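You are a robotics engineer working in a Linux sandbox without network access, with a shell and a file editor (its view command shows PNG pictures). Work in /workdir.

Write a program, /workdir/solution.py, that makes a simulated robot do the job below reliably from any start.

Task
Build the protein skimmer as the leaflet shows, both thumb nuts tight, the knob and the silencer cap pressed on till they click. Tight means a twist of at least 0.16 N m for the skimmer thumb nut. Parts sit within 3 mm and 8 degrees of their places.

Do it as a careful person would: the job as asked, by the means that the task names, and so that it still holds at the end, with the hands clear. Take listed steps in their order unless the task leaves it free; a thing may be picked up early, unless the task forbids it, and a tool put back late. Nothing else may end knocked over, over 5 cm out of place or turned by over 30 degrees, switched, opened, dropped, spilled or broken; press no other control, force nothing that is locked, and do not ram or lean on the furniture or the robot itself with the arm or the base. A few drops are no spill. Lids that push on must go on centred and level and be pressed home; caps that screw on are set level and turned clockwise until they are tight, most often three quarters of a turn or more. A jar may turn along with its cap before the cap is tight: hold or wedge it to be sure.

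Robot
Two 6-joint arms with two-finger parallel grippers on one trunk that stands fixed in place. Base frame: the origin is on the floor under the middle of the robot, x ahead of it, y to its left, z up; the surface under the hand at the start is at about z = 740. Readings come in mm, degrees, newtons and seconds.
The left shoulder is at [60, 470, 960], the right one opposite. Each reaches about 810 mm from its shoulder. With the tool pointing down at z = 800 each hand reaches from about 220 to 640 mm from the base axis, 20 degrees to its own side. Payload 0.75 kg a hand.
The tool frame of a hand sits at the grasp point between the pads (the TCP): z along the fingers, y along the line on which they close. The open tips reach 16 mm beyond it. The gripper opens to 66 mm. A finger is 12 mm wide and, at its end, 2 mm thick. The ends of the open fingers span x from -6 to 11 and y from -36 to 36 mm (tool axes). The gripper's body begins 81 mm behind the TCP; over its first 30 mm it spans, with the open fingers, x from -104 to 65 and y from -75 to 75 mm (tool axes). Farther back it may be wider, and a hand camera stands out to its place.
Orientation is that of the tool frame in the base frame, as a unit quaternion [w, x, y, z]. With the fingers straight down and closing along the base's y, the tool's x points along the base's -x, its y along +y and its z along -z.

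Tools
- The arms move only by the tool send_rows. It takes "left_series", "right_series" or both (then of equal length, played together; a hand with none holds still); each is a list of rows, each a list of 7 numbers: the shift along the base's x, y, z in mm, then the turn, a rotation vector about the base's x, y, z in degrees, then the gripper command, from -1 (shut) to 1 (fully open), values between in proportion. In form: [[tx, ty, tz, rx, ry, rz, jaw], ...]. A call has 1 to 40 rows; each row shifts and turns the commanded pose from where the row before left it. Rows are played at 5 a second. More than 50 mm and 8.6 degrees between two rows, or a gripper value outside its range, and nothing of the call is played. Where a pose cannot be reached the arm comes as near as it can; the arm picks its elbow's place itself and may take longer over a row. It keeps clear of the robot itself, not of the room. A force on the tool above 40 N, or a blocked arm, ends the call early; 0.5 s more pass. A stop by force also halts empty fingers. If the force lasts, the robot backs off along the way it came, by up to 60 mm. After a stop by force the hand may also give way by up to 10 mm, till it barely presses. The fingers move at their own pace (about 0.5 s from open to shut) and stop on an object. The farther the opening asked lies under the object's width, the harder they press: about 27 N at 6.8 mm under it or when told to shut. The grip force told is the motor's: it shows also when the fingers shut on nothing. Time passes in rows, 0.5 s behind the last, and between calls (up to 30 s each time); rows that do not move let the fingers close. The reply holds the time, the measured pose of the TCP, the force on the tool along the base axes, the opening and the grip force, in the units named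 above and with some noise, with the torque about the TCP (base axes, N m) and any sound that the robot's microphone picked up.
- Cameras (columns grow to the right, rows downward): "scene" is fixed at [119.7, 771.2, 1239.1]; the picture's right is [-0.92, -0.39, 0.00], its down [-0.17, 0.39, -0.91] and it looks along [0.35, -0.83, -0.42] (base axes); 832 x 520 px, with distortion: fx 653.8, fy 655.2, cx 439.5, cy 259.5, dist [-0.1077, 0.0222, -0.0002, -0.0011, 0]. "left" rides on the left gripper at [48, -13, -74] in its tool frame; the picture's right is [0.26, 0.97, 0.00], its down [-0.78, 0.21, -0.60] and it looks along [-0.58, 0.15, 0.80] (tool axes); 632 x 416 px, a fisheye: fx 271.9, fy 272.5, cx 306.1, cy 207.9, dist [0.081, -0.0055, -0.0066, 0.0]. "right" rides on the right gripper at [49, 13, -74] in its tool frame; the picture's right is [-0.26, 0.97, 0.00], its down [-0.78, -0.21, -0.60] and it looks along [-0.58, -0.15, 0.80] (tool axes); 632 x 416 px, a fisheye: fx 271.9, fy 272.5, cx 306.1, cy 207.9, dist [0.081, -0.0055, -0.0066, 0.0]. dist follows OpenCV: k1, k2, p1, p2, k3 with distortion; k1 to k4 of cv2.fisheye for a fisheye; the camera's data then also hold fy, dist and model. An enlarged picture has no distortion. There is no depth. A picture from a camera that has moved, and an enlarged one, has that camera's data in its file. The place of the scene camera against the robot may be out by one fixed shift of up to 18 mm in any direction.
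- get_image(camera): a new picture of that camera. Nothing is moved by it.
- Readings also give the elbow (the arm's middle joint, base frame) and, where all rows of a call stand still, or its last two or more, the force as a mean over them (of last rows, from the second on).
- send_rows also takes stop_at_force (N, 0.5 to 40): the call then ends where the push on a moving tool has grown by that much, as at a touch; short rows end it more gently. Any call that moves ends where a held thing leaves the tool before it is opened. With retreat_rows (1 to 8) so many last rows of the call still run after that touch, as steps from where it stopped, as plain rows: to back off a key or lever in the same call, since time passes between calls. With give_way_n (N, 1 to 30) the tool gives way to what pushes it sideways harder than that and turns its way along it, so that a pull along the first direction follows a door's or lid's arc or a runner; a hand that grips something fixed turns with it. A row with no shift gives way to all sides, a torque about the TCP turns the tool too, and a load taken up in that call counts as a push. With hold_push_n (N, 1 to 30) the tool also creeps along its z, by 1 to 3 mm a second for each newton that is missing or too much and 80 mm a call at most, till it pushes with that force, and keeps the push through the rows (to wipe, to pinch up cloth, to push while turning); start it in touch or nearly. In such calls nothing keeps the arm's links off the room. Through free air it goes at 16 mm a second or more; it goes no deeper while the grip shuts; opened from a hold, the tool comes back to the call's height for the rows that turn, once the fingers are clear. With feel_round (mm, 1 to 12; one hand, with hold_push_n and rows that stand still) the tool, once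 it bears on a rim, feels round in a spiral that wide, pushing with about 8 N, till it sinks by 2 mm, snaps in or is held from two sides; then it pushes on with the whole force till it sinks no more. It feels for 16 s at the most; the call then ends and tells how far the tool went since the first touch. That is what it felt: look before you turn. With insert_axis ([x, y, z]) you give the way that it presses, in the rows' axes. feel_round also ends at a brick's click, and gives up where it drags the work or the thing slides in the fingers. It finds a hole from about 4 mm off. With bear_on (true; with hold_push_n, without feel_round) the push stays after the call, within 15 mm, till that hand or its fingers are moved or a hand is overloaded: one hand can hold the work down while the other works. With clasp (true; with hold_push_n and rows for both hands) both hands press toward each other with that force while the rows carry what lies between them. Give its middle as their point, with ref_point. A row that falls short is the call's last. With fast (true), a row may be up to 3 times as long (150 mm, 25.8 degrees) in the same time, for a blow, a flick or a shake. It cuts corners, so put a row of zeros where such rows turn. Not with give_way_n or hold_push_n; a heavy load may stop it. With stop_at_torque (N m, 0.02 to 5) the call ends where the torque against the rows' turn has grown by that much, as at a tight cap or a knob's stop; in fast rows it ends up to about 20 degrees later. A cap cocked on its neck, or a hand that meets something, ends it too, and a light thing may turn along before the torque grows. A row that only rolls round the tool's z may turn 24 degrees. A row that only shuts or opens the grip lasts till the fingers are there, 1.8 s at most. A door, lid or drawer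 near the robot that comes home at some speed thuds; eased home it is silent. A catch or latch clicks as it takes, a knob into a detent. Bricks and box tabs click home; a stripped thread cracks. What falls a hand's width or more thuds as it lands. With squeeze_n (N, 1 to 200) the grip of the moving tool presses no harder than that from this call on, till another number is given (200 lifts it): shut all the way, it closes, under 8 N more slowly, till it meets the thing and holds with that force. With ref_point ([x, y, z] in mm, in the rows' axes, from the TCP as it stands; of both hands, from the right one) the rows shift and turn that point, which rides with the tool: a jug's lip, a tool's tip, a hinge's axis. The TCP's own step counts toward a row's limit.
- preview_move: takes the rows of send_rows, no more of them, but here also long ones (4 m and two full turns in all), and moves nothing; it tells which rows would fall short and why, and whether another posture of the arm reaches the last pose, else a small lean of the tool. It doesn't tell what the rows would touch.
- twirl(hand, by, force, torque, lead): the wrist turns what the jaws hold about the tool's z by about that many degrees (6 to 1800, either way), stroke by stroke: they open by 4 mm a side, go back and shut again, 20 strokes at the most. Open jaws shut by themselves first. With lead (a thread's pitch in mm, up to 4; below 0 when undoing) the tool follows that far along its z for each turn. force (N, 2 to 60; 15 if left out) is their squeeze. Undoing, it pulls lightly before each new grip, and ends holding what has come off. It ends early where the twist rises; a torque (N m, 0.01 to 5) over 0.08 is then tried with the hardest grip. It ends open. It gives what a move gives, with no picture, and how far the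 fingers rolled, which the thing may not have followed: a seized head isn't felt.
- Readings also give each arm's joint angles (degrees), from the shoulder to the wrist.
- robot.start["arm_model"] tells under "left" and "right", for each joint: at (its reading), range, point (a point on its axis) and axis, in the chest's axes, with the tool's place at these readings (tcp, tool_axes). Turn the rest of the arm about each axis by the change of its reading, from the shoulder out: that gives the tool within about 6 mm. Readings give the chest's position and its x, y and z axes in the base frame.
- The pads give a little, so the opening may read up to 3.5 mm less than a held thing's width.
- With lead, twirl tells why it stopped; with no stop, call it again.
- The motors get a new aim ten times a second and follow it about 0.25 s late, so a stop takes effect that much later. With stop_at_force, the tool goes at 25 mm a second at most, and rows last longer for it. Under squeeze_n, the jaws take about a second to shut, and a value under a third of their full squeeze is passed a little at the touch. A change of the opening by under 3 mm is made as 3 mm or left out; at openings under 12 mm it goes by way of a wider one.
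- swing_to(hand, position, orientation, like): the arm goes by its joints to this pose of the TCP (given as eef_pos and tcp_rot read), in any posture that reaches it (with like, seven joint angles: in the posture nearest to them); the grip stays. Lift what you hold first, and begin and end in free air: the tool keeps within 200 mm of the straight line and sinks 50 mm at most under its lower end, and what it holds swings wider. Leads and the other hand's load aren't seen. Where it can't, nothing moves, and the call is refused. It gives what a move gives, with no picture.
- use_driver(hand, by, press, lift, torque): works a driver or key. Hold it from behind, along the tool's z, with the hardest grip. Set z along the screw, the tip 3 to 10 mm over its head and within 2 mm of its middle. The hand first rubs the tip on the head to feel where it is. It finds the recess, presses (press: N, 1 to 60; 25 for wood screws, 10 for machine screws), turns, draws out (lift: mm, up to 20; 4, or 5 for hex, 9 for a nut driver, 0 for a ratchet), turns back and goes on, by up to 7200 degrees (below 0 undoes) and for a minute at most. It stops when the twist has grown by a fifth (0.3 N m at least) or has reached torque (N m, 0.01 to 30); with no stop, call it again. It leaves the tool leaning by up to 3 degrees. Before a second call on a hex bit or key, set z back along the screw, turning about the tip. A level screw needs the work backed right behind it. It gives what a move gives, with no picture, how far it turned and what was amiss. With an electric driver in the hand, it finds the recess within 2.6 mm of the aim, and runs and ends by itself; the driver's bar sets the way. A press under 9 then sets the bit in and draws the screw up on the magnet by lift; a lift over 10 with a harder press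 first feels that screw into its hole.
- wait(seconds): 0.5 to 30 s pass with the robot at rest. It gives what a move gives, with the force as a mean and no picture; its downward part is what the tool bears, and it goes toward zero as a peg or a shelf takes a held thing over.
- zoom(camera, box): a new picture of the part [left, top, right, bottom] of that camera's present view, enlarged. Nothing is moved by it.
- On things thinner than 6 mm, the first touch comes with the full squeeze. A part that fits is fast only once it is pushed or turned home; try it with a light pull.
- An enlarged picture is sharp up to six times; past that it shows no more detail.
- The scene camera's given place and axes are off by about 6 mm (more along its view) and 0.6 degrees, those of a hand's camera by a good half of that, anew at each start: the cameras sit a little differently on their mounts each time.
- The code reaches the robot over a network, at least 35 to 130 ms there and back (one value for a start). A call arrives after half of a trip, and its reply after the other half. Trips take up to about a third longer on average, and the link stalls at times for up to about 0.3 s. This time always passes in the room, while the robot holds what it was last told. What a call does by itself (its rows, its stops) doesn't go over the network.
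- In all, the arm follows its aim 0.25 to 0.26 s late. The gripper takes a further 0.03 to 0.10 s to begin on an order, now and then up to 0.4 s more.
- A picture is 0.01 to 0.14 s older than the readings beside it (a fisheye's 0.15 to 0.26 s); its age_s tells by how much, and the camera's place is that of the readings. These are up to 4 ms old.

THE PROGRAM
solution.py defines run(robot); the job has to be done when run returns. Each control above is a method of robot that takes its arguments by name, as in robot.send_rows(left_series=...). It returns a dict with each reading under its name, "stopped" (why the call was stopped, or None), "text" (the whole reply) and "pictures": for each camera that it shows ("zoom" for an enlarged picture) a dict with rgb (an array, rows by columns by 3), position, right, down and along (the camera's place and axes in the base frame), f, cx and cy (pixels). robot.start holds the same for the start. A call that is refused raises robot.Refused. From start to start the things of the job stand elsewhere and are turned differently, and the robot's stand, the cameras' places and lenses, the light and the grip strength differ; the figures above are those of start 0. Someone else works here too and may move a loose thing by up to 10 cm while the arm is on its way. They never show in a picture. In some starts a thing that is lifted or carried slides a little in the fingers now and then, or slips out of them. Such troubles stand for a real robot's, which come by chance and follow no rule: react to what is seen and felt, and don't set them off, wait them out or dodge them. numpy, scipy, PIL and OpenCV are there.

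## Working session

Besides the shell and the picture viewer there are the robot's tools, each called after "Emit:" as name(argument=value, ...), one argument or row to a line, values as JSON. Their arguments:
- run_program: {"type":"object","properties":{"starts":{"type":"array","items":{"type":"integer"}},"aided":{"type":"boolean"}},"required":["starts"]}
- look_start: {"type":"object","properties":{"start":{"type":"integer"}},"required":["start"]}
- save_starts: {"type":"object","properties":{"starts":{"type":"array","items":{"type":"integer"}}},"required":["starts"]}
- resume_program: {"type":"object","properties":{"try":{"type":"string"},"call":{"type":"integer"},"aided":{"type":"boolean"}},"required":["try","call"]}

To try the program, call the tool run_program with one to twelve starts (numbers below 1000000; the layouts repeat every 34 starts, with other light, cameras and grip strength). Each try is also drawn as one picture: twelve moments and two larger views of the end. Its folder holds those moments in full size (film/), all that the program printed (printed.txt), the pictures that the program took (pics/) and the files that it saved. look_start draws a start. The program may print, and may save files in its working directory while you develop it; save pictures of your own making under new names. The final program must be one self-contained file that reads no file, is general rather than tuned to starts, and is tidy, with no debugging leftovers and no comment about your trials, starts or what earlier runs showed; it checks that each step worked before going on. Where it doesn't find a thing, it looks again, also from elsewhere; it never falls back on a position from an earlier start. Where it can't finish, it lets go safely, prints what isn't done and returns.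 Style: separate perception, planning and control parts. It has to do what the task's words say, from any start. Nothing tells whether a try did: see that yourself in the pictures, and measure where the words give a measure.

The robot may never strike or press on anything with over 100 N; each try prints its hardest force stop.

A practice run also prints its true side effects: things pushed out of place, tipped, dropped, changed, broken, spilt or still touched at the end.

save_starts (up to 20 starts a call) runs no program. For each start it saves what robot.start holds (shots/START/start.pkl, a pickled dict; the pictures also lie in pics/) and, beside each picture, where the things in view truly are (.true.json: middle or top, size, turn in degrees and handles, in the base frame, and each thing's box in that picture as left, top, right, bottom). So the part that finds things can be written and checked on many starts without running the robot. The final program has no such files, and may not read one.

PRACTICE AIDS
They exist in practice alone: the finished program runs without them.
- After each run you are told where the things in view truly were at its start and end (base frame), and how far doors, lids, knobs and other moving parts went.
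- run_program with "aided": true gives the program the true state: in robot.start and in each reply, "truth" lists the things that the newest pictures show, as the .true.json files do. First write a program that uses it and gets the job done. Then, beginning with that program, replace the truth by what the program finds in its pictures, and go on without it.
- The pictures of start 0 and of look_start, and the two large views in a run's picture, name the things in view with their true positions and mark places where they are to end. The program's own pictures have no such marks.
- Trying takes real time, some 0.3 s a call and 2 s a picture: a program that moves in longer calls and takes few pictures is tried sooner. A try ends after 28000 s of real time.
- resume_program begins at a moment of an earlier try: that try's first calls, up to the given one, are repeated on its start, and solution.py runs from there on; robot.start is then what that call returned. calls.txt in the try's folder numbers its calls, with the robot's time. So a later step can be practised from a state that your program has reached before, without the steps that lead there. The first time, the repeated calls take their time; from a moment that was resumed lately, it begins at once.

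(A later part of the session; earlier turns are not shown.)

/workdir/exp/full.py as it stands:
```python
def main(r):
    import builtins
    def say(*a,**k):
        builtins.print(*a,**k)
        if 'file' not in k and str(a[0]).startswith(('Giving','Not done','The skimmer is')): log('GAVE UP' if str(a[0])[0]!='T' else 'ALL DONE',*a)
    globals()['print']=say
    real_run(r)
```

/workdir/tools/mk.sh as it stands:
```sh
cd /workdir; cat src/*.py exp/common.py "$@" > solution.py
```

```bash
cd /workdir && cat src/j_work.py
```

```text
# ======================================================================
# Control: taking parts, fitting them and pressing them home
# ======================================================================

HOVER, PECKS = 14.0, 14
VAR = [0.5, 0]  #D
STROKE, TIGHT = 156 * DEG, 0.18


def misfit(part, goal):
    """How far a part is from a pose: sideways and upward in mm, and its tilt in degrees."""
    offset = apply(inv(goal), part.T[:3, 3])
    turn = 0 if part.round else abs(wrap(yaw_of(part.T) - yaw_of(goal)))
    return norm(offset[:2]) + 50 * turn, offset[2], angle_between(part.T[:3, 2], goal[:3, 2]) / DEG


def lodged(part, seat, step):
    """Whether a part lies so deep all round that it must be in its last gate."""
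    level, height, tilt = misfit(part, seat)
    return level < 6 and -5 < height + part.radius * math.sin(tilt * DEG) < step.gates[-1] - FINISHES[step.finish].hold


def grips(arm, thing):
    """Whether the fingers stand as far apart as they do on a part."""
    width = GRIPS[thing.kind].width
    return max(width - (12 if thing.kind == "foam" else 4.5), 1.5) < arm.width < width + 1.5


def round_about(T):
    """Poses that the tool passes when it rolls once round."""
    return [spun(T, angle) for angle in SPINS[::9]]


def turn_path(arm, centre, angle):
    """Joint angles that take the tool clockwise round an upright axis."""
    axis, angles = pose(centre), np.linspace(0, angle, int(angle / (8 * DEG)) + 2)[1:]
    path = [arm.solve(spun(axis, -a) @ inv(axis) @ arm.T, limits=False) for a in angles]
    if any(q is None for q in path):
        raise Trouble(f"the {arm.side} arm cannot reach round the nut")
    return path


def tool_for(thing, T, up=0.0):
    """Where the tool must be for the part that it holds to stand at a pose."""
    return raised(T, up) @ inv(thing.frame.local)


class Insertion:
    """A held part finds its way through the gates of its seat."""

    def __init__(self, world, step):
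        self.world, self.step, self.finish = world, step, FINISHES[step.finish]
        self.part, self.host = world.things[step.part], world.things[step.host]
        self.arm = world.holder(self.part)
        self.spin = self.part.round * (yaw_of(self.part.goal) - yaw_of(self.host.T))
        self.cameras = [world.eyes[self.arm]]

    @property
    def seat(self):
        return self.host.T @ pose(self.step.seat, rot_z(self.spin))

    def tool(self, up, aside=(0, 0)):
        return tool_for(self.part, self.seat @ pose([*aside, up]))

    def poses(self):
        """Poses of the tool for which the other arm must leave room."""
        if self.step.finish == "screw":
            return round_about(self.tool(0))
        return [self.tool(self.step.gates[0] - 3 if self.step.finish == "slip on" else 0)]

    def offset(self):
        return apply(inv(self.seat), self.part.T[:3, 3])

    def measure(self, gate, slip):
        self.world.slipped(self.arm, self.part, slip)
        self.world.jostle(self.host, 1)
        self.world.measure(self.cameras, self.part, self.host, apply(self.seat, gate * EZ))
        log('  measured', self.offset(), 'tilt %.1f' % misfit(self.part, self.seat)[2], 'F', self.arm.force)  #D

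    def peck(self, gate, aside):
        """Comes down on the opening once; gives where the part landed."""
        arm, seal = self.arm, self.step.finish == "slip on"
        arm.move(self.tool(gate + 4, aside), 4)
        arm.settle(self.tool(gate + 2.5, aside), 0.8, 2, 3)
        log('  aligned', aside, self.offset())  #D
        arm.move(self.tool(gate - 1.5, aside), 1.3)
        landed = self.offset()[:2]
        log('  landed', self.offset(), arm.force)  #D
        for push in (1, 3 if seal else 6):
            if (seal or self.offset()[2] > gate - self.finish.depth) and norm(self.offset()[:2] - aside) < 2:
                arm.move(self.tool(self.offset()[2] - 2, aside), 1.0, push=push)
                log('  pushed', push, self.offset(), arm.force)  #D
        return landed

    def inside(self, gate, landed, count):
        """Whether the part is in a gate after so many pecks; it is measured if it has sunk, and now and then besides."""
        if self.offset()[2] < gate - self.finish.depth or count % 2:
            self.measure(gate, 0.8)
        level, height, tilt = misfit(self.part, self.seat)
        return level < self.finish.leeway and tilt < 1.2 * self.finish.leeway + 1 and height < gate - self.finish.depth

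    def reach(self):
        return self.finish.leeway - 0.3

    def enter(self, gate):
        """Pecks where the opening most likely is, till the part is in it."""
        places = lattice(*[np.arange(-3, 3.1, 0.25)] * 2)
        places = places[np.linalg.norm(places, axis=1) < self.reach()]
        belief, drift = np.exp(-(places ** 2).sum(1) / 1.3), np.zeros(2)
        for count in range(PECKS):
            aside = places[belief.argmax()] - drift
            landed = self.peck(gate, aside)
            if self.inside(gate, landed, count):
                return
            if self.offset()[2] > gate - self.finish.depth:
                belief *= 1 - 0.8 * np.exp(-((places - landed) ** 2).sum(1) / 1.3)
            drift += (np.clip(landed - aside, -2, 2) - drift) / min(count + 2, 4)
        raise Trouble(f"the {self.part.name} does not go in")


class InsertionOnLooseTube(Insertion):
    """A loose tube tilts under a seal that rests on its rim, so only pictures tell whether the two are in line."""

    def reach(self):
        return 0.1

    def inside(self, gate, landed, count):
        tube, upright = self.host.frame, self.host.frame.local[:3, :3]
        if norm(landed) > 1.3 + 0.07 * count and count % 3 < 2:
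            return False
        self.world.estimate.loosen(tube, spreads(tilt=0.7))
        self.measure(gate, 0.8)
        level, height, tilt = misfit(self.part, self.seat)
        log('  tube', twist_between(pose((0, 0, 36), upright), tube.local) / U6, 'level %.2f' % level)  #D
        self.world.estimate.put(tube, tube.parent, pose(tube.local[:3, 3], upright), spreads(0.25, 0.15, 0.15, 0))
        return level < 0.75 + 0.05 * count and height < gate + 0.3 and tilt < 4 + 0.3 * count


def insertion(world, step):
    return (InsertionOnLooseTube if step.loose_host else Insertion)(world, step)


class Hands:
    def __init__(self, world, planner):
        self.world, self.planner, self.estimate = world, planner, world.estimate

    def go(self, arm, q):
        """Goes to a posture, if there is a free way."""
        stations = None if q is None else self.planner.way(arm, q)
        if stations is not None:
            arm.swing(*stations)
        return stations is not None

    def go_home(self, arm):
        """Sends an arm home, after the other one if that bars its way."""
        other = self.world.other(arm)
        if not (self.go(arm, home_posture(arm)) or self.go(other, home_posture(other)) and self.go(arm, home_posture(arm))):
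            raise Trouble(f"the {arm.side} arm finds no free way back")

    def travel(self, arm, T, *later):
        """Goes to a pose, first sending the other arm home if it is in the way there or at some later poses."""
        q = arm.solve(T, limits=False)
        if q is None or np.any(np.abs(q) > JOINT_ENDS):
            raise Trouble(f"the {arm.side} arm cannot reach there")
        if self.planner.crowded(arm, [T, *later]) or not self.go(arm, q):
            self.go_home(self.world.other(arm))
            if not self.go(arm, q):
                raise Trouble(f"the {arm.side} arm finds no free way")

    def watch(self, arm, point, radius, *poses):
        """The cameras for work at a point, after the free hand has gone where it sees that point."""
        other = self.world.other(arm)
        postures = [q for q in (arm.angles, *(arm.solve(T, limits=False) for T in poses)) if q is not None]
        other.opening = Arm.OPEN
        for q in self.planner.viewpoints(other, point, postures, hidden_by=arm.bodies(arm.angles, arm.width), radius=radius)[:3]:
            if self.go(other, q):
                return [self.world.eyes[arm], self.world.eyes[other]]
        if not self.go(other, home_posture(other)) and self.planner.crowded(arm, poses):
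            raise Trouble(f"the {other.side} arm is in the way")
        return [self.world.eyes[arm]]

    def back_off(self, arm):
        """Lifts a hand, with what it holds, straight up till it is above all that stands near."""
        held = self.world.held_by(arm)
        arm.relax()
        if not held and arm.width > arm.opening + 2:
            arm.grip(min(arm.width + 10, Arm.OPEN))
        lowest = min([apply(arm.T, PADS)] + [thing.T[:3, 3] for thing in held], key=lambda point: point[2])
        near = Obstacles.of_things(self.planner.standing()).near(lowest, 45).points
        rise = max(near[:, 2].max(initial=TABLE_Z + 40) + 20 - lowest[2], 10)
        arm.follow(climb(arm.angles, forward(arm.angles)[2, 3] + rise, 8))

    def pick(self, thing, carry):
        arm, grip = carry.arm, GRIPS[thing.kind]
        log('pick', thing.name, arm.side, 'lean %.0f cost %.1f' % (math.degrees(math.atan2(-carry.grasp[2, 0], -carry.grasp[2, 2])), carry.cost))  #D
        self.reach(arm, thing, carry.grasp, open_width(thing))
        self.take_hold(arm, thing, carry.goal)
        arm.move(raised(arm.T, grip.lift), 7)

    def take_hold(self, arm, thing, goal):
        self.close_on(arm, thing)
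        thing.goal = goal
        self.estimate.attach(thing.frame, arm.tool)
        self.estimate.loosen(thing.frame, spreads(0.8, 0.5, 1.5, 1.5), arm.T @ pose(PADS))
        arm.load = GRIPS[thing.kind].weight

    def close_on(self, arm, thing):
        arm.squeeze(GRIPS[thing.kind].force)
        log('  width', arm.width)  #D
        if not grips(arm, thing):
            arm.grip(min(max(open_width(thing), arm.width + 10), Arm.OPEN))
            raise Trouble(f"the {thing.name} is not between the fingers")

    def reach(self, arm, thing, G, opening):
        """Makes sure from above that a part is where it should be, and lowers the fingers to a pose in its axes."""
        above = approach_height(thing, G)
        arm.opening = max(opening, 45)
        self.travel(arm, thing.T @ raised(G, above), thing.T @ G)
        self.world.jostle(thing, 5)
        if not self.world.look(self.world.eyes[arm], thing):
            raise Trouble(f"the {thing.name} is not where it was")
        arm.opening = opening
        arm.move(thing.T @ raised(G, above - 17), 6)
        arm.settle(thing.T @ raised(G, above - 17), 1.5, 3)
        arm.move(thing.T @ G, 8)
        arm.settle(thing.T @ G, 0.7, 0.4 if GRIPS[thing.kind].wall else 0.8)
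        log('  at', twist_between(thing.T @ G, arm.T) / U6)  #D
        if norm(twist_between(thing.T @ G, arm.T)[:3]) > 3:
            raise Trouble(f"the fingers met something at the {thing.name}")

    def feel_held(self, arm, thing, slip):
        self.world.slipped(arm, thing, slip)
        if not grips(arm, thing):
            raise Trouble(f"the {thing.name} has left the fingers")

    def measure_held(self, arm, thing, slip):
        self.feel_held(arm, thing, slip)
        if not self.world.look(self.world.eyes[arm], thing, least=0.2 if thing.glassy else 0.3):
            raise Trouble(f"the {thing.name} is not seen in the fingers")

    def set_down(self, thing, by_feel=False):
        """Stands the held part on the table; if the base has swung in the fingers, the table lays it flat again."""
        arm, goal = self.world.holder(thing), thing.goal
        check = self.feel_held if by_feel or thing.kind == "base" else self.measure_held
        check(arm, thing, 1)
        self.travel(arm, tool_for(thing, goal, 25), tool_for(thing, goal))
        check(arm, thing, 1.5)
        arm.move(tool_for(thing, goal, 4), 8)
        arm.move(tool_for(thing, goal, -1), 2)
        self.release(arm, thing)
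        self.estimate.put(thing.frame, None, pose([*thing.T[:2, 3], TABLE_Z], rot_z(yaw_of(thing.T))), thing.standing_spread(3))
        if not self.world.look(self.world.eyes[arm], thing):
            raise Trouble(f"the {thing.name} does not stand where it was set down")

    def release(self, arm, thing, onto=None):
        """Opens the fingers, and rises straight over where they held a part."""
        if arm.push > 3 or arm.load:
            arm.load = 0.0
            arm.relax()
        self.estimate.attach(thing.frame, onto and onto.frame)
        clear = raised(arm.T, max(approach_height(thing, inv(thing.T) @ arm.T), 25))
        arm.grip(open_width(thing))
        arm.move(clear, 8)

    def fit(self, step):
        """Brings the held part to its seat, and lets go of it there."""
        way_in = insertion(self.world, step)
        arm, part, host, tool, first = way_in.arm, way_in.part, way_in.host, way_in.tool, step.gates[0]
        self.measure_held(arm, part, 1)
        self.travel(arm, tool(first + HOVER))
        way_in.cameras = self.watch(arm, apply(way_in.seat, first * EZ), part.radius, *way_in.poses())
        self.world.jostle(host, 3)
        clicks = self.world.clicks()
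        try:
            for gate in step.gates:
                self.sink(arm, tool(gate + HOVER), 0, 10, near=5)
                way_in.measure(gate, 1.5 if gate == first else 0.5)
                if VAR[1]: break  #D
                way_in.enter(gate)
            if step.finish == "screw":
                self.stroke(arm, part.T[:3, 3])
            elif step.finish != "slip on":
                self.sink(arm, tool(0), 0 if part.kind == "foam" else 5, 25 if step.finish == "press" else 15)
        except Trouble:
            log('  in fit:', traceback.format_exc().split('\n')[-2])  #D
            if not lodged(part, way_in.seat, step):
                raise
        part.secured = step.finish == "set" or (step.finish == "click" and self.world.clicks() > clicks)
        if VAR[1]: arm.move(tool(step.gates[0] + 2), 2); arm.settle(tool(step.gates[0] + 1, VAR[1]), 0.5, 1); VAR[1] = 0  #D
        self.leave(arm, step, way_in.cameras)

    def put_in_line(self, step, height):
        """A part that was pushed stands in line with its seat, however the push has bent the arm."""
        part, host = self.world.things[step.part], self.world.things[step.host]
        seat = pose(step.seat, rot_z(yaw_of(part.T) - yaw_of(host.T)))
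        self.estimate.put(part.frame, host.frame, raised(seat, height), spreads(0.5, 1.5, min(2, 60 / part.height), 0))

    def leave(self, arm, step, cameras):
        """Lets go of a part at its seat, and measures how it has come to rest."""
        part, host = self.world.things[step.part], self.world.things[step.host]
        self.release(arm, part, host)
        part.pushes = 0
        if step.finish == "slip on":
            self.estimate.put(part.frame, host.frame, raised(pose(step.seat), step.gates[0] - 2), spreads(0.7, 2, 5, 0))
        elif step.finish == "press":
            self.put_in_line(step, misfit(part, host.T @ pose(step.seat))[1])
        self.world.jostle(part, 6)
        self.world.measure(cameras, part, host, apply(host.T, step.seat))
        log('FITTED', part.name, apply(inv(host.T @ pose(step.seat)), part.T[:3, 3]), 'tilt %.1f' % misfit(part, host.T)[2], part.secured)  #D

    def straighten(self, step):
        """Takes hold of a seal that hangs askew on the rim and turns it level there; gives whether a hand could."""
        part, host = self.world.things[step.part], self.world.things[step.host]
        rim = raised(host.T @ pose(step.seat), step.gates[0] + (1 if step.loose_host else -1.5))
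        level = pose(rim[:3, 3], turn_onto(part.T[:3, 2], rim[:3, 2]) @ part.T[:3, :3])
        _, arm, G, level = self.planner.levelling(part, level)
        if arm is None:
            return False
        log('straighten', part.name, arm.side)  #D
        on_host = inv(host.T) @ level
        self.travel(arm, part.T @ raised(G, approach_height(part, G)), part.T @ G, level @ G)
        cameras = self.watch(arm, part.T[:3, 3], part.radius, part.T @ G, level @ G, raised(level @ G, 25))
        self.reach(arm, part, G, open_width(part))
        self.take_hold(arm, part, host.T @ on_host)
        pulled = shifted(part.goal, 1.5 * unit((apply(arm.T, PADS) - part.T[:3, 3]) * [1, 1, 0]))
        start, twist = part.T, twist_between(part.T, pulled)
        poses = [tool_for(part, nudged(start, twist * share)) for share in np.linspace(0, 1, 9)]
        arm.follow([q for A, B in zip(poses, poses[1:]) for q in arm.straight(A, B, 3)])
        log('  levelled', apply(inv(host.T @ pose(step.seat)), part.T[:3, 3]), arm.force)  #D
        way_in = insertion(self.world, step)
        way_in.cameras = cameras
        way_in.measure(step.gates[0], 2)
        if step.loose_host or norm(way_in.offset()[:2]) > 1.7:
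            way_in.enter(step.gates[0])
        else:
            arm.move(raised(poses[-1], -1), 1.0, push=2)
        self.leave(arm, step, cameras)
        return True

    def sink(self, arm, T, least, most, near=0.7):
        """Goes down to a pose, pushing harder while it is held back, and ends with the least force or with a click."""
        push, stride, drift, clicks = 0.0, 6.0, np.zeros(2), self.world.clicks()
        for _ in range(40):
            left = arm.T[2, 3] - T[2, 3]
            if self.world.clicks() > clicks or push > most or (left < near + arm.push / 15 and arm.push >= least) or left < -3:
                break
            step = np.clip(left, 0.8, stride)
            arm.move(shifted(T, [*-drift, left - step]), min(2.6, step / 2), push=push)
            drift = np.clip(0.8 * drift + 0.4 * (arm.T - T)[:2, 3], -1.5, 1.5)
            log('  sink', push, arm.T[:3, 3] - T[:3, 3], arm.force)  #D
            if left < 1.5 or arm.T[2, 3] - T[2, 3] > left - 0.5 * step:
                push, stride = push + 5, 2.0
            else:
                stride = min(2 * stride, 4 if push else 10)
        if arm.push:
            arm.relax()

    def push(self, step):
        """Pushes a part down to its seat with the fingertips."""
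        part, host = self.world.things[step.part], self.world.things[step.host]
        seat = pose(step.seat, rot_z(yaw_of(part.T) - yaw_of(host.T)))
        _, arm, G, _ = self.planner.push(part, host.T @ seat)
        if arm is None:
            raise Trouble(f"no hand can push the {part.name}")
        proud = misfit(part, host.T @ seat)[1]
        log('push', part.name, arm.side, 'lean %.0f' % math.degrees(math.atan2(-G[2, 0], -G[2, 2])))  #D
        arm.opening, top = ledge(part)
        self.travel(arm, raised(host.T @ seat @ G, proud + 22), host.T @ seat @ G)
        cameras = self.watch(arm, part.T[:3, 3], part.radius, host.T @ seat @ G)
        arm.move(raised(host.T @ seat @ G, proud + 5), 6)
        self.world.measure(cameras, part, host, part.T[:3, 3])
        astray = apply(part.T, top * EZ) - apply(host.T @ seat, top * EZ)
        aim = shifted(host.T @ seat @ G, np.clip(astray * [1, 1, 0] * (1 + part.pushes % 3) / 2, -1.5, 1.5))
        arm.settle(raised(aim, proud + 2.5), 0.4, 1)
        clicks, (least, most) = self.world.clicks(), FINISHES[step.finish].forces
        try:
            self.sink(arm, aim, min(least + 5 * part.pushes, most), most)
        except Stopped:
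            log('  in push: stopped')  #D
            arm.relax()
        pushed_to = (arm.T @ inv(G))[2, 3] - (host.T @ seat)[2, 3]
        part.secured |= self.world.clicks() > clicks if step.finish == "click" else abs(pushed_to) < 3
        part.pushes += 1
        self.put_in_line(step, pushed_to)
        arm.move(raised(host.T @ seat @ G, proud + 24), 8)
        self.world.jostle(part, 5)
        self.world.measure(cameras, part, host, part.T[:3, 3])
        log('PUSHED', part.name, apply(inv(host.T @ seat), part.T[:3, 3]), 'tilt %.1f' % misfit(part, host.T @ seat)[2], part.secured, 'to %.1f' % pushed_to)  #D

    def stroke(self, arm, stud):
        """Turns a held nut clockwise as far as the wrist goes; gives False if a rising twist stopped it."""
        try:
            arm.follow(turn_path(arm, stud, max(STROKE - arm.angles[5], 0)), push=2, stop_at_torque=0.14)
        except Stopped:
            return False
        return True

    def screw(self, step):
        """Runs a nut down its stud, stroke by stroke, and twists it tight."""
        nut, base = self.world.things[step.part], self.world.things[step.host]

        def first_grasp(arm):
            return pose(nut.T[:3, 3]) @ grasp(nut, arm.azimuth(nut.T[:3, 3]) + STROKE, 0)

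        def grip_anew():
            """Lets go, measures the nut and takes it with the wrist turned back; gives its height over the seat."""
            arm.grip(open_width(nut))
            arm.relax()
            self.estimate.loosen(nut.frame, spreads(0, 1))
            self.world.jostle(base, 10)
            self.world.measure(cameras, nut, base, nut.T[:3, 3])
            log('  nut', nut.frame.local[:3, 3], base.T[:2, 3], '%.1f' % (yaw_of(base.T) / DEG), np.array(idle))  #D
            arm.swing(arm.solve(first_grasp(arm), limits=False))
            arm.settle(first_grasp(arm), 0.7, 0.8)
            self.close_on(arm, nut)
            return misfit(nut, base.T @ pose(step.seat))[1]

        arm = min(self.world.arms, key=lambda arm: posture_cost(arm.solve(raised(first_grasp(arm), 30))))
        log('screw', nut.name, arm.side)  #D
        arm.opening = open_width(nut)
        self.travel(arm, raised(first_grasp(arm), 30), *round_about(first_grasp(arm)))
        cameras = self.watch(arm, nut.T[:3, 3], nut.radius, *round_about(first_grasp(arm)))
        arm.follow(turn_path(arm, nut.T[:3, 3], 30 * DEG))
        idle = [arm.torque[2]]
        self.reach(arm, nut, inv(nut.T) @ first_grasp(arm), open_width(nut))
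        self.close_on(arm, nut)
        for _ in range(12):
            free = self.stroke(arm, nut.T[:3, 3])
            idle += [arm.torque[2]] * free
            if grip_anew() < 2 and not free:
                twists = []
                while len(twists) < 4 and sum(twist > TIGHT for twist in twists) < 2:
                    arm.follow(turn_path(arm, nut.T[:3, 3], 15 * DEG), push=3)
                    twists.append(arm.torque[2] - np.median(idle))
                log('  twists', np.array(twists), arm.width)  #D
                nut.secured = max(twists) > TIGHT
            if nut.secured:
                break
        self.release(arm, nut, base)
        self.world.jostle(base, 10)
        self.world.measure(cameras, nut, base, nut.T[:3, 3])
```

```bash
cd /workdir && for r in runs/047_*; do echo == $r; grep -E 'TROUBLE|GAVE|reconsider|straighten' $r/dbg.txt | cut -c1-110; done; sh tools/mk.sh exp/full.py && python3 -c "import ast;ast.parse(open('solution.py').read())" && echo built
```

```text
== runs/047_start136
173 258| straighten large seal right
183 285| TROUBLE the large seal is not between the fingers
200 318| straighten large seal right
254 412| TROUBLE forced
261 420| reconsider pump True 1
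261 420| TROUBLE forced
268 427| reconsider pump True 2
268 427| TROUBLE forced
275 434| reconsider pump True 3
290 454| TROUBLE stopped in row 4 (left hand): the held thing left the tool; the commanded pose is now the mea
== runs/047_start143
165 232| TROUBLE forced
172 240| reconsider large seal True 1
172 240| TROUBLE forced
179 246| reconsider large seal True 2
179 246| TROUBLE forced
186 252| reconsider large seal True 3
== runs/047_start146
213 301| straighten large seal right
275 384| TROUBLE forced
282 392| reconsider pump True 1
282 392| TROUBLE forced
289 398| reconsider pump True 2
289 398| TROUBLE forced
296 405| reconsider pump True 3
== runs/047_start92
202 266| TROUBLE forced
209 274| reconsider pump True 1
209 274| TROUBLE forced
216 281| reconsider pump True 2
216 281| TROUBLE forced
223 287| reconsider pump True 3
== runs/047_start94
155 224| TROUBLE forced
162 231| reconsider large seal True 1
162 231| TROUBLE forced
169 238| reconsider large seal True 2
169 238| TROUBLE forced
176 244| reconsider large seal True 3
216 287| straighten large seal left
== runs/047_start95
111 161| TROUBLE the first nut is not where it was
199 293| straighten large seal right
254 365| TROUBLE forced
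261 373| reconsider pump True 1
261 373| TROUBLE forced
268 380| reconsider pump True 2
268 380| TROUBLE forced
275 386| reconsider pump True 3
== runs/047_start96
== runs/047_start99
176 241| straighten large seal right
177 252| TROUBLE the right arm finds no free way
310 421| straighten large seal right
392 516| TROUBLE forced
400 528| reconsider pump True 1
400 528| TROUBLE forced
407 534| reconsider pump True 2
407 534| TROUBLE forced
414 541| reconsider pump True 3
built
```

Emit:
run_program(
  starts=[126,127,129,131,119,120,128,130],
)

```text
start 126: the program ran to its end; ended at 1788 s after 1274 calls; force stops 1, the hardest at 40 N; side effects: none; picture: runs/048_start126/film.png
truly, at the start (base frame, mm): skimmer base middle [463.0, -44.0, 812.0], turned -92.0 degrees; large seal middle [373.0, 222.0, 759.0], turned -83.0 degrees; skimmer pump middle [585.0, -40.0, 768.0], turned -95.0 degrees; bubble plate middle [607.0, 122.0, 746.0], turned -85.0 degrees; body tube middle [389.0, 388.0, 795.0], turned -92.0 degrees; cone plate middle [545.0, 256.0, 765.0], turned 139.0 degrees; outlet pipe middle [674.0, -107.0, 823.0], turned -88.0 degrees; air pipe middle [676.0, -157.0, 820.0], turned -88.0 degrees; air silencer middle [464.0, -410.0, 758.0], turned 67.0 degrees; silencer foam middle [381.0, -193.0, 756.0], turned -54.0 degrees; neck tube middle [605.0, -155.0, 772.0], turned -106.0 degrees; small seal middle [382.0, 143.0, 759.0], turned -83.0 degrees; collection cup middle [549.0, -397.0, 770.0], turned -63.0 degrees; cup lid middle [523.0, -283.0, 753.0], turned -106.0 degrees; skimmer thumb nut middle [364.0, -101.0, 748.0], turned -127.0 degrees; skimmer thumb nut middle [371.0, -257.0, 748.0], turned 2.0 degrees
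truly, at the end (base frame, mm): skimmer base middle [372.0, -1.0, 812.0], turned -89.0 degrees; large seal middle [362.0, -1.0, 754.0], turned -47.0 degrees; skimmer pump middle [362.0, -2.0, 780.0], turned -140.0 degrees; bubble plate middle [363.0, -2.0, 798.0], turned -120.0 degrees; body tube middle [362.0, -2.0, 812.0], turned -131.0 degrees; cone plate middle [376.0, -2.0, 892.0], turned -89.0 degrees; outlet pipe middle [408.0, -46.0, 827.0], turned 13.0 degrees; air pipe middle [407.0, 45.0, 825.0], turned -68.0 degrees; air silencer middle [408.0, 45.0, 903.0], turned 51.0 degrees; silencer foam middle [407.0, 45.0, 917.0], turned -99.0 degrees; neck tube middle [362.0, -2.0, 935.0], turned -78.0 degrees; small seal middle [362.0, -2.0, 920.0], turned -59.0 degrees; collection cup middle [361.0, -2.0, 952.0], turned -18.0 degrees; cup lid middle [361.0, -3.0, 989.0], turned -76.0 degrees; skimmer thumb nut middle [361.0, 65.0, 884.0], turned -7.0 degrees; skimmer thumb nut middle [363.0, -67.0, 884.0], turned -48.0 degrees
the first nut is not where it was; looking again
The skimmer is built.

start 127: the program ran to its end; ended at 3064 s after 2336 calls; force stops 0; side effects: none; picture: runs/048_start127/film.png
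truly, at the start (base frame, mm): skimmer base middle [465.0, 28.0, 812.0], turned 5.0 degrees; large seal middle [324.0, 280.0, 759.0], turned -100.0 degrees; skimmer pump middle [424.0, 162.0, 768.0], turned 6.0 degrees; bubble plate middle [497.0, 399.0, 746.0], turned -23.0 degrees; body tube middle [443.0, 251.0, 795.0], turned 40.0 degrees; cone plate middle [575.0, 251.0, 765.0], turned -90.0 degrees; outlet pipe middle [585.0, -150.0, 823.0], turned -83.0 degrees; air pipe middle [591.0, -200.0, 820.0], turned -83.0 degrees; air silencer middle [385.0, -336.0, 758.0], turned 102.0 degrees; silencer foam middle [644.0, 110.0, 756.0], turned 101.0 degrees; neck tube middle [681.0, -236.0, 772.0], turned 149.0 degrees; small seal middle [309.0, 201.0, 759.0], turned -100.0 degrees; collection cup middle [409.0, -171.0, 770.0], turned -25.0 degrees; cup lid middle [416.0, -425.0, 753.0], turned -135.0 degrees; skimmer thumb nut middle [592.0, 52.0, 748.0], turned -149.0 degrees; skimmer thumb nut middle [636.0, -47.0, 748.0], turned -89.0 degrees
truly, at the end (base frame, mm): skimmer base middle [325.0, -5.0, 812.0], turned 89.0 degrees; large seal middle [335.0, -5.0, 754.0], turned -100.0 degrees; skimmer pump middle [335.0, -5.0, 780.0], turned 4.0 degrees; bubble plate middle [335.0, -4.0, 798.0], turned -77.0 degrees; body tube middle [334.0, -5.0, 812.0], turned 64.0 degrees; cone plate middle [321.0, -5.0, 892.0], turned 89.0 degrees; outlet pipe middle [289.0, 43.0, 827.0], turned -55.0 degrees; air pipe middle [288.0, -50.0, 824.0], turned -22.0 degrees; air silencer middle [287.0, -51.0, 903.0], turned 142.0 degrees; silencer foam middle [287.0, -50.0, 917.0], turned 75.0 degrees; small seal middle [335.0, -4.0, 920.0], turned -30.0 degrees; collection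 cup middle [492.0, -280.0, 769.0], turned 36.0 degrees; cup lid middle [416.0, -425.0, 753.0], turned -135.0 degrees; skimmer thumb nut middle [336.0, 61.0, 884.0], turned 126.0 degrees; skimmer thumb nut middle [333.0, -71.0, 884.0], turned 130.0 degrees; level knob middle [289.0, 43.0, 899.0], turned 12.0 degrees
stopped in row 6 (right hand): the held thing left the tool; the commanded pose is now the measured one; looking again
not found: collection cup; looking again
not found: collection cup; looking again
not found: collection cup; looking again
not found: collection cup; looking again
not found: collection cup; looking again
not found: collection cup; looking again
not found: collection cup; looking again
not found: collection cup; looking again
not found: collection cup; looking again
not found: collection cup; looking again
not found: collection cup; looking again
Giving up: the collection cup could not be put in its place
Not done: collection cup, cup lid

start 129: the program ran to its end; ended at 3233 s after 2503 calls; force stops 0; side effects: sk neck is still touched; sk collar is still touched; picture: runs/048_start129/film.png
truly, at the start (base frame, mm): skimmer base middle [488.0, -125.0, 812.0], turned -83.0 degrees; large seal middle [397.0, 146.0, 759.0], turned -107.0 degrees; skimmer pump middle [360.0, -208.0, 768.0], turned -65.0 degrees; bubble plate middle [655.0, -222.0, 746.0], turned -68.0 degrees; body tube middle [549.0, 299.0, 795.0], turned -166.0 degrees; cone plate middle [611.0, 127.0, 765.0], turned 34.0 degrees; outlet pipe middle [658.0, -333.0, 823.0], turned -101.0 degrees; air pipe middle [649.0, -382.0, 820.0], turned -101.0 degrees; air silencer middle [374.0, -286.0, 758.0], turned 117.0 degrees; silencer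 foam middle [504.0, 1.0, 756.0], turned -161.0 degrees; neck tube middle [560.0, -522.0, 772.0], turned -171.0 degrees; small seal middle [375.0, 69.0, 759.0], turned -107.0 degrees; collection cup middle [364.0, -410.0, 770.0], turned 114.0 degrees; cup lid middle [455.0, -284.0, 753.0], turned -87.0 degrees; skimmer thumb nut middle [352.0, -30.0, 748.0], turned 34.0 degrees; skimmer thumb nut middle [530.0, -268.0, 748.0], turned -36.0 degrees
truly, at the end (base frame, mm): skimmer base middle [364.0, -88.0, 812.0], turned -90.0 degrees; large seal middle [354.0, -88.0, 754.0], turned 146.0 degrees; skimmer pump middle [354.0, -88.0, 780.0], turned -29.0 degrees; bubble plate middle [354.0, -88.0, 798.0], turned -18.0 degrees; body tube middle [354.0, -88.0, 812.0], turned 153.0 degrees; cone plate middle [367.0, -88.0, 892.0], turned -90.0 degrees; outlet pipe middle [400.0, -134.0, 827.0], turned -68.0 degrees; air pipe middle [399.0, -42.0, 825.0], turned -68.0 degrees; air silencer middle [399.0, -42.0, 903.0], turned -178.0 degrees; silencer foam middle [398.0, -42.0, 917.0], turned -119.0 degrees; neck tube middle [228.0, -329.0, 984.0], turned -81.0 degrees; small seal middle [224.0, -333.0, 1017.0], turned 87.0 degrees; collection cup middle [364.0, -410.0, 770.0], turned 114.0 degrees; cup lid middle [455.0, -284.0, 753.0], turned -87.0 degrees; skimmer thumb nut middle [355.0, -154.0, 884.0], turned -37.0 degrees; skimmer thumb nut middle [353.0, -22.0, 884.0], turned -78.0 degrees
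the fingers met something at the cone plate; looking again
the fingers met something at the knob; looking again
the small seal is not seen where it should be; looking again
not found: small seal; looking again
not found: small seal; looking again
not found: small seal; looking again
not found: small seal; looking again
not found: small seal; looking again
not found: small seal; looking again
not found: small seal; looking again
not found: small seal; looking again
not found: small seal; looking again
not found: small seal; looking again
not found: small seal; looking again
Giving up: the small seal could not be put in its place
Not done: small seal, collection cup, cup lid

start 131: the program ran to its end; ended at 1727 s after 1221 calls; force stops 0; side effects: none; picture: runs/048_start131/film.png
truly, at the start (base frame, mm): skimmer base middle [440.0, 41.0, 812.0], turned -102.0 degrees; large seal middle [323.0, 320.0, 759.0], turned -87.0 degrees; skimmer pump middle [582.0, -31.0, 768.0], turned 95.0 degrees; bubble plate middle [594.0, 160.0, 746.0], turned 73.0 degrees; body tube middle [569.0, 473.0, 795.0], turned 77.0 degrees; cone plate middle [579.0, 341.0, 765.0], turned 20.0 degrees; outlet pipe middle [580.0, -147.0, 823.0], turned -90.0 degrees; air pipe middle [580.0, -197.0, 820.0], turned -90.0 degrees; air silencer middle [495.0, -208.0, 758.0], turned 49.0 degrees; silencer foam middle [320.0, 42.0, 756.0], turned 104.0 degrees; neck tube middle [344.0, -125.0, 772.0], turned 154.0 degrees; small seal middle [328.0, 240.0, 759.0], turned -87.0 degrees; collection cup middle [332.0, -378.0, 770.0], turned -65.0 degrees; cup lid middle [374.0, -239.0, 753.0], turned -94.0 degrees; skimmer thumb nut middle [412.0, -137.0, 748.0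], turned -138.0 degrees; skimmer thumb nut middle [493.0, 231.0, 748.0], turned -111.0 degrees
truly, at the end (base frame, mm): skimmer base middle [325.0, 23.0, 812.0], turned -88.0 degrees; large seal middle [315.0, 23.0, 754.0], turned -48.0 degrees; skimmer pump middle [314.0, 23.0, 780.0], turned 72.0 degrees; bubble plate middle [314.0, 24.0, 798.0], turned 47.0 degrees; body tube middle [315.0, 22.0, 812.0], turned 18.0 degrees; cone plate middle [328.0, 23.0, 892.0], turned -88.0 degrees; outlet pipe middle [362.0, -21.0, 827.0], turned -58.0 degrees; air pipe middle [359.0, 70.0, 825.0], turned -46.0 degrees; air silencer middle [360.0, 69.0, 903.0], turned 114.0 degrees; silencer foam middle [360.0, 70.0, 917.0], turned 117.0 degrees; neck tube middle [315.0, 23.0, 935.0], turned 147.0 degrees; small seal middle [315.0, 23.0, 920.0], turned -72.0 degrees; collection cup middle [315.0, 23.0, 952.0], turned 52.0 degrees; cup lid middle [316.0, 23.0, 989.0], turned -7.0 degrees; skimmer thumb nut middle [317.0, -43.0, 884.0], turned -134.0 degrees; skimmer thumb nut middle [312.0, 89.0, 884.0], turned -114.0 degrees
The skimmer is built.

start 119: the program ran to its end; ended at 722 s after 390 calls; force stops 0; side effects: none; picture: runs/048_start119/film.png
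truly, at the start (base frame, mm): skimmer base middle [460.0, -67.0, 812.0], turned -95.0 degrees; large seal middle [311.0, 140.0, 759.0], turned -82.0 degrees; skimmer pump middle [636.0, -57.0, 768.0], turned -174.0 degrees; bubble plate middle [431.0, 166.0, 746.0], turned 35.0 degrees; body tube middle [376.0, 324.0, 795.0], turned -38.0 degrees; cone plate middle [564.0, 168.0, 765.0], turned -95.0 degrees; outlet pipe middle [487.0, -225.0, 823.0], turned -67.0 degrees; air pipe middle [507.0, -271.0, 820.0], turned -67.0 degrees; air silencer middle [552.0, -352.0, 766.0], turned 29.0 degrees; silencer foam middle [554.0, -431.0, 756.0], turned 84.0 degrees; neck tube middle [412.0, -494.0, 772.0], turned 45.0 degrees; small seal middle [322.0, 61.0, 759.0], turned -82.0 degrees; collection cup middle [389.0, -298.0, 770.0], turned 86.0 degrees; cup lid middle [482.0, -441.0, 753.0], turned 172.0 degrees; skimmer thumb nut middle [574.0, -135.0, 748.0], turned 94.0 degrees; skimmer thumb nut middle [325.0, -101.0, 748.0], turned -109.0 degrees
truly, at the end (base frame, mm): skimmer base middle [360.0, -62.0, 812.0], turned 180.0 degrees; large seal middle [360.0, -51.0, 755.0], turned 39.0 degrees; skimmer pump middle [677.0, 28.0, 768.0], turned -172.0 degrees; bubble plate middle [431.0, 166.0, 746.0], turned 35.0 degrees; body tube middle [376.0, 324.0, 795.0], turned -38.0 degrees; cone plate middle [564.0, 168.0, 765.0], turned -95.0 degrees; outlet pipe middle [487.0, -225.0, 823.0], turned -67.0 degrees; air pipe middle [507.0, -271.0, 820.0], turned -67.0 degrees; air silencer middle [552.0, -352.0, 766.0], turned 29.0 degrees; silencer foam middle [554.0, -431.0, 756.0], turned 84.0 degrees; neck tube middle [412.0, -494.0, 772.0], turned 45.0 degrees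; small seal middle [322.0, 61.0, 759.0], turned -82.0 degrees; collection cup middle [389.0, -298.0, 770.0], turned 86.0 degrees; cup lid middle [482.0, -441.0, 753.0], turned 172.0 degrees; skimmer thumb nut middle [582.0, -222.0, 748.0], turned 49.0 degrees; skimmer thumb nut middle [400.0, -201.0, 748.0], turned -144.0 degrees
the pump is not where it was; looking again
no hand could get at the pump; looking again
no hand could get at the pump; looking again
no hand could get at the pump; looking again
no hand could get at the pump; looking again
no hand could get at the pump; looking again
no hand could get at the pump; looking again
no hand could get at the pump; looking again
no hand could get at the pump; looking again
no hand could get at the pump; looking again
no hand could get at the pump; looking again
no hand could get at the pump; looking again
Giving up: the pump could not be put in its place
Not done: pump, bubble plate, body tube, cone plate, first nut, second nut, air pipe, outlet pipe, silencer, knob, foam, silencer cap, neck tube, small seal, collection cup, cup lid

start 120: the program ran to its end; ended at 1704 s after 1233 calls; force stops 1, the hardest at 40 N; side effects: none; picture: runs/048_start120/film.png
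truly, at the start (base frame, mm): skimmer base middle [492.0, 43.0, 812.0], turned -89.0 degrees; large seal middle [325.0, 259.0, 759.0], turned -80.0 degrees; skimmer pump middle [323.0, 95.0, 768.0], turned 48.0 degrees; bubble plate middle [428.0, 207.0, 746.0], turned 159.0 degrees; body tube middle [355.0, 455.0, 795.0], turned 165.0 degrees; cone plate middle [570.0, 284.0, 765.0], turned -80.0 degrees; outlet pipe middle [603.0, -157.0, 823.0], turned -88.0 degrees; air pipe middle [606.0, -207.0, 820.0], turned -88.0 degrees; air silencer middle [565.0, -359.0, 758.0], turned -67.0 degrees; silencer foam middle [376.0, -221.0, 756.0], turned 113.0 degrees; neck tube middle [493.0, -268.0, 772.0], turned -72.0 degrees; small seal middle [339.0, 180.0, 759.0], turned -80.0 degrees; collection cup middle [448.0, -170.0, 770.0], turned -126.0 degrees; cup lid middle [313.0, -319.0, 753.0], turned -179.0 degrees; skimmer thumb nut middle [341.0, -80.0, 748.0], turned -81.0 degrees; skimmer thumb nut middle [296.0, -226.0, 748.0], turned -99.0 degrees
truly, at the end (base frame, mm): skimmer base middle [327.0, -1.0, 812.0], turned -91.0 degrees; large seal middle [317.0, 0.0, 754.0], turned -50.0 degrees; skimmer pump middle [317.0, 0.0, 780.0], turned 26.0 degrees; bubble plate middle [317.0, 0.0, 798.0], turned 133.0 degrees; body tube middle [317.0, 1.0, 812.0], turned 158.0 degrees; cone plate middle [330.0, 0.0, 892.0], turned -91.0 degrees; outlet pipe middle [362.0, -47.0, 827.0], turned -60.0 degrees; air pipe middle [365.0, 46.0, 825.0], turned -55.0 degrees; air silencer middle [365.0, 47.0, 903.0], turned -16.0 degrees; silencer foam middle [366.0, 46.0, 917.0], turned 72.0 degrees; neck tube middle [317.0, 1.0, 935.0], turned -33.0 degrees; small seal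 middle [317.0, 1.0, 920.0], turned -22.0 degrees; collection cup middle [317.0, 0.0, 952.0], turned -125.0 degrees; cup lid middle [317.0, 0.0, 989.0], turned 143.0 degrees; skimmer thumb nut middle [319.0, 66.0, 884.0], turned -34.0 degrees; skimmer thumb nut middle [316.0, -66.0, 884.0], turned -152.0 degrees
stopped in row 6 (right hand): the held thing left the tool; the commanded pose is now the measured one; looking again
stopped in row 4 (right hand): the held thing left the tool; the commanded pose is now the measured one; looking again
The skimmer is built.

start 128: the program ran to its end; ended at 1782 s after 1276 calls; force stops 0; side effects: none; picture: runs/048_start128/film.png
truly, at the start (base frame, mm): skimmer base middle [557.0, -25.0, 812.0], turned 81.0 degrees; large seal middle [361.0, 221.0, 759.0], turned -91.0 degrees; skimmer pump middle [467.0, 128.0, 768.0], turned -22.0 degrees; bubble plate middle [451.0, 242.0, 746.0], turned -27.0 degrees; body tube middle [479.0, 421.0, 795.0], turned -108.0 degrees; cone plate middle [616.0, 204.0, 765.0], turned -103.0 degrees; outlet pipe middle [660.0, -169.0, 823.0], turned -89.0 degrees; air pipe middle [661.0, -219.0, 820.0], turned -89.0 degrees; air silencer middle [417.0, -374.0, 758.0], turned 172.0 degrees; silencer foam middle [364.0, -176.0, 756.0], turned 179.0 degrees; neck tube middle [429.0, -428.0, 772.0], turned 107.0 degrees; small seal middle [360.0, 141.0, 759.0], turned -91.0 degrees; collection cup middle [509.0, -324.0, 770.0], turned -81.0 degrees; cup lid middle [450.0, -200.0, 753.0], turned -43.0 degrees; skimmer thumb nut middle [571.0, -228.0, 748.0], turned 162.0 degrees; skimmer thumb nut middle [374.0, -121.0, 748.0], turned 7.0 degrees
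truly, at the end (base frame, mm): skimmer base middle [361.0, 6.0, 812.0], turned 90.0 degrees; large seal middle [371.0, 6.0, 754.0], turned -50.0 degrees; skimmer pump middle [372.0, 5.0, 780.0], turned -54.0 degrees; bubble plate middle [372.0, 5.0, 798.0], turned -69.0 degrees; body tube middle [372.0, 6.0, 812.0], turned -158.0 degrees; cone plate middle [358.0, 5.0, 892.0], turned 90.0 degrees; outlet pipe middle [325.0, 52.0, 827.0], turned -65.0 degrees; air pipe middle [324.0, -41.0, 825.0], turned -70.0 degrees; air silencer middle [324.0, -41.0, 903.0], turned 167.0 degrees; silencer foam middle [324.0, -42.0, 917.0], turned -159.0 degrees; neck tube middle [370.0, 5.0, 935.0], turned -153.0 degrees; small seal middle [370.0, 6.0, 920.0], turned -43.0 degrees; collection cup middle [370.0, 5.0, 952.0], turned -7.0 degrees; cup lid middle [369.0, 5.0, 989.0], turned 6.0 degrees; skimmer thumb nut middle [371.0, -60.0, 884.0], turned -87.0 degrees; skimmer thumb nut middle [371.0, 72.0, 884.0], turned 133.0 degrees
the first nut is not where it was; looking again
The skimmer is built.

start 130: the program ran to its end; ended at 1704 s after 1202 calls; force stops 0; side effects: none; picture: runs/048_start130/film.png
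truly, at the start (base frame, mm): skimmer base middle [460.0, 20.0, 812.0], turned -90.0 degrees; large seal middle [316.0, 265.0, 759.0], turned -85.0 degrees; skimmer pump middle [639.0, 19.0, 768.0], turned -178.0 degrees; bubble plate middle [359.0, 379.0, 746.0], turned 114.0 degrees; body tube middle [534.0, 396.0, 795.0], turned 98.0 degrees; cone plate middle [468.0, 240.0, 765.0], turned 112.0 degrees; outlet pipe middle [587.0, -170.0, 823.0], turned -100.0 degrees; air pipe middle [579.0, -219.0, 820.0], turned -100.0 degrees; air silencer middle [569.0, 45.0, 758.0], turned -153.0 degrees; silencer foam middle [373.0, -117.0, 756.0], turned 145.0 degrees; neck tube middle [322.0, -270.0, 772.0], turned 124.0 degrees; small seal middle [323.0, 185.0, 759.0], turned -85.0 degrees; collection cup middle [402.0, -351.0, 770.0], turned -89.0 degrees; cup lid middle [299.0, -159.0, 753.0], turned -91.0 degrees; skimmer thumb nut middle [343.0, 89.0, 748.0], turned 157.0 degrees; skimmer thumb nut middle [493.0, -201.0, 748.0], turned 24.0 degrees
truly, at the end (base frame, mm): skimmer base middle [330.0, 15.0, 812.0], turned -94.0 degrees; large seal middle [320.0, 16.0, 754.0], turned -53.0 degrees; skimmer pump middle [320.0, 16.0, 780.0], turned -136.0 degrees; bubble plate middle [319.0, 16.0, 798.0], turned 67.0 degrees; body tube middle [320.0, 16.0, 812.0], turned 45.0 degrees; cone plate middle [332.0, 15.0, 892.0], turned -94.0 degrees; outlet pipe middle [362.0, -33.0, 827.0], turned -71.0 degrees; air pipe middle [369.0, 59.0, 825.0], turned -56.0 degrees; air silencer middle [368.0, 58.0, 903.0], turned -166.0 degrees; silencer foam middle [368.0, 57.0, 917.0], turned 59.0 degrees; neck tube middle [320.0, 16.0, 935.0], turned -173.0 degrees; small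 seal middle [320.0, 17.0, 920.0], turned -53.0 degrees; collection cup middle [319.0, 16.0, 952.0], turned 8.0 degrees; cup lid middle [319.0, 16.0, 989.0], turned -24.0 degrees; skimmer thumb nut middle [324.0, 82.0, 884.0], turned 151.0 degrees; skimmer thumb nut middle [315.0, -50.0, 884.0], turned -88.0 degrees
The skimmer is built.
```

```bash
cd /workdir; grep -n -E 'TROUBLE|FITTED|PUSHED|pick' runs/048_start129/dbg.txt | tail -32 | cut -c1-150
```

```text
535:741 1103| FITTED air pipe [-0.33 -0.07  0.13] tilt 0.5 False
557:764 1126| PUSHED air pipe [ 1.54 -0.75  0.38] tilt 0.3 True to 1.4
559:764 1126| pick outlet pipe right lean 21 cost 0.6
619:823 1188| FITTED outlet pipe [0.09 0.35 0.24] tilt 1.1 False
641:845 1210| PUSHED outlet pipe [ 1.44 -0.81  0.04] tilt 0.4 True to 0.3
643:845 1210| pick silencer right lean 7 cost 0.1
672:873 1248| FITTED silencer [ 1.29  0.03 -0.15] tilt 0.5 True
674:873 1248| pick knob right lean 0 cost 0.2
677:888 1264| TROUBLE the fingers met something at the knob
680:898 1277| pick knob right lean 0 cost 0.2
712:931 1312| FITTED knob [-0.71  0.91  1.67] tilt 0.2 False
734:953 1334| PUSHED knob [ 1.43 -0.22  0.66] tilt 0.2 True to 0.5
736:953 1334| pick foam left lean 28 cost 2.9
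765:990 1379| FITTED foam [-0.14 -0.83  0.24] tilt 0.3 True
767:990 1379| pick silencer cap right lean 34 cost 2.0
814:1029 1426| FITTED silencer cap [0.02 0.34 1.43] tilt 0.2 False
837:1051 1450| PUSHED silencer cap [-0.01 -0.08  0.1 ] tilt 0.3 True to 0.2
839:1051 1450| pick neck tube right lean 0 cost 0.0
865:1084 1488| FITTED neck tube [ 0.41  0.14 -0.04] tilt 0.5 True
867:1084 1488| pick small seal right lean -20 cost 8.4
933:1133 1557| TROUBLE the small seal is not seen where it should be
947:1257 1712| TROUBLE not found: small seal
961:1381 1862| TROUBLE not found: small seal
977:1505 2013| TROUBLE not found: small seal
991:1629 2165| TROUBLE not found: small seal
1003:1753 2317| TROUBLE not found: small seal
1018:1877 2468| TROUBLE not found: small seal
1031:2001 2619| TROUBLE not found: small seal
1044:2125 2772| TROUBLE not found: small seal
1058:2249 2924| TROUBLE not found: small seal
1072:2373 3072| TROUBLE not found: small seal
1085:2497 3224| TROUBLE not found: small seal
```

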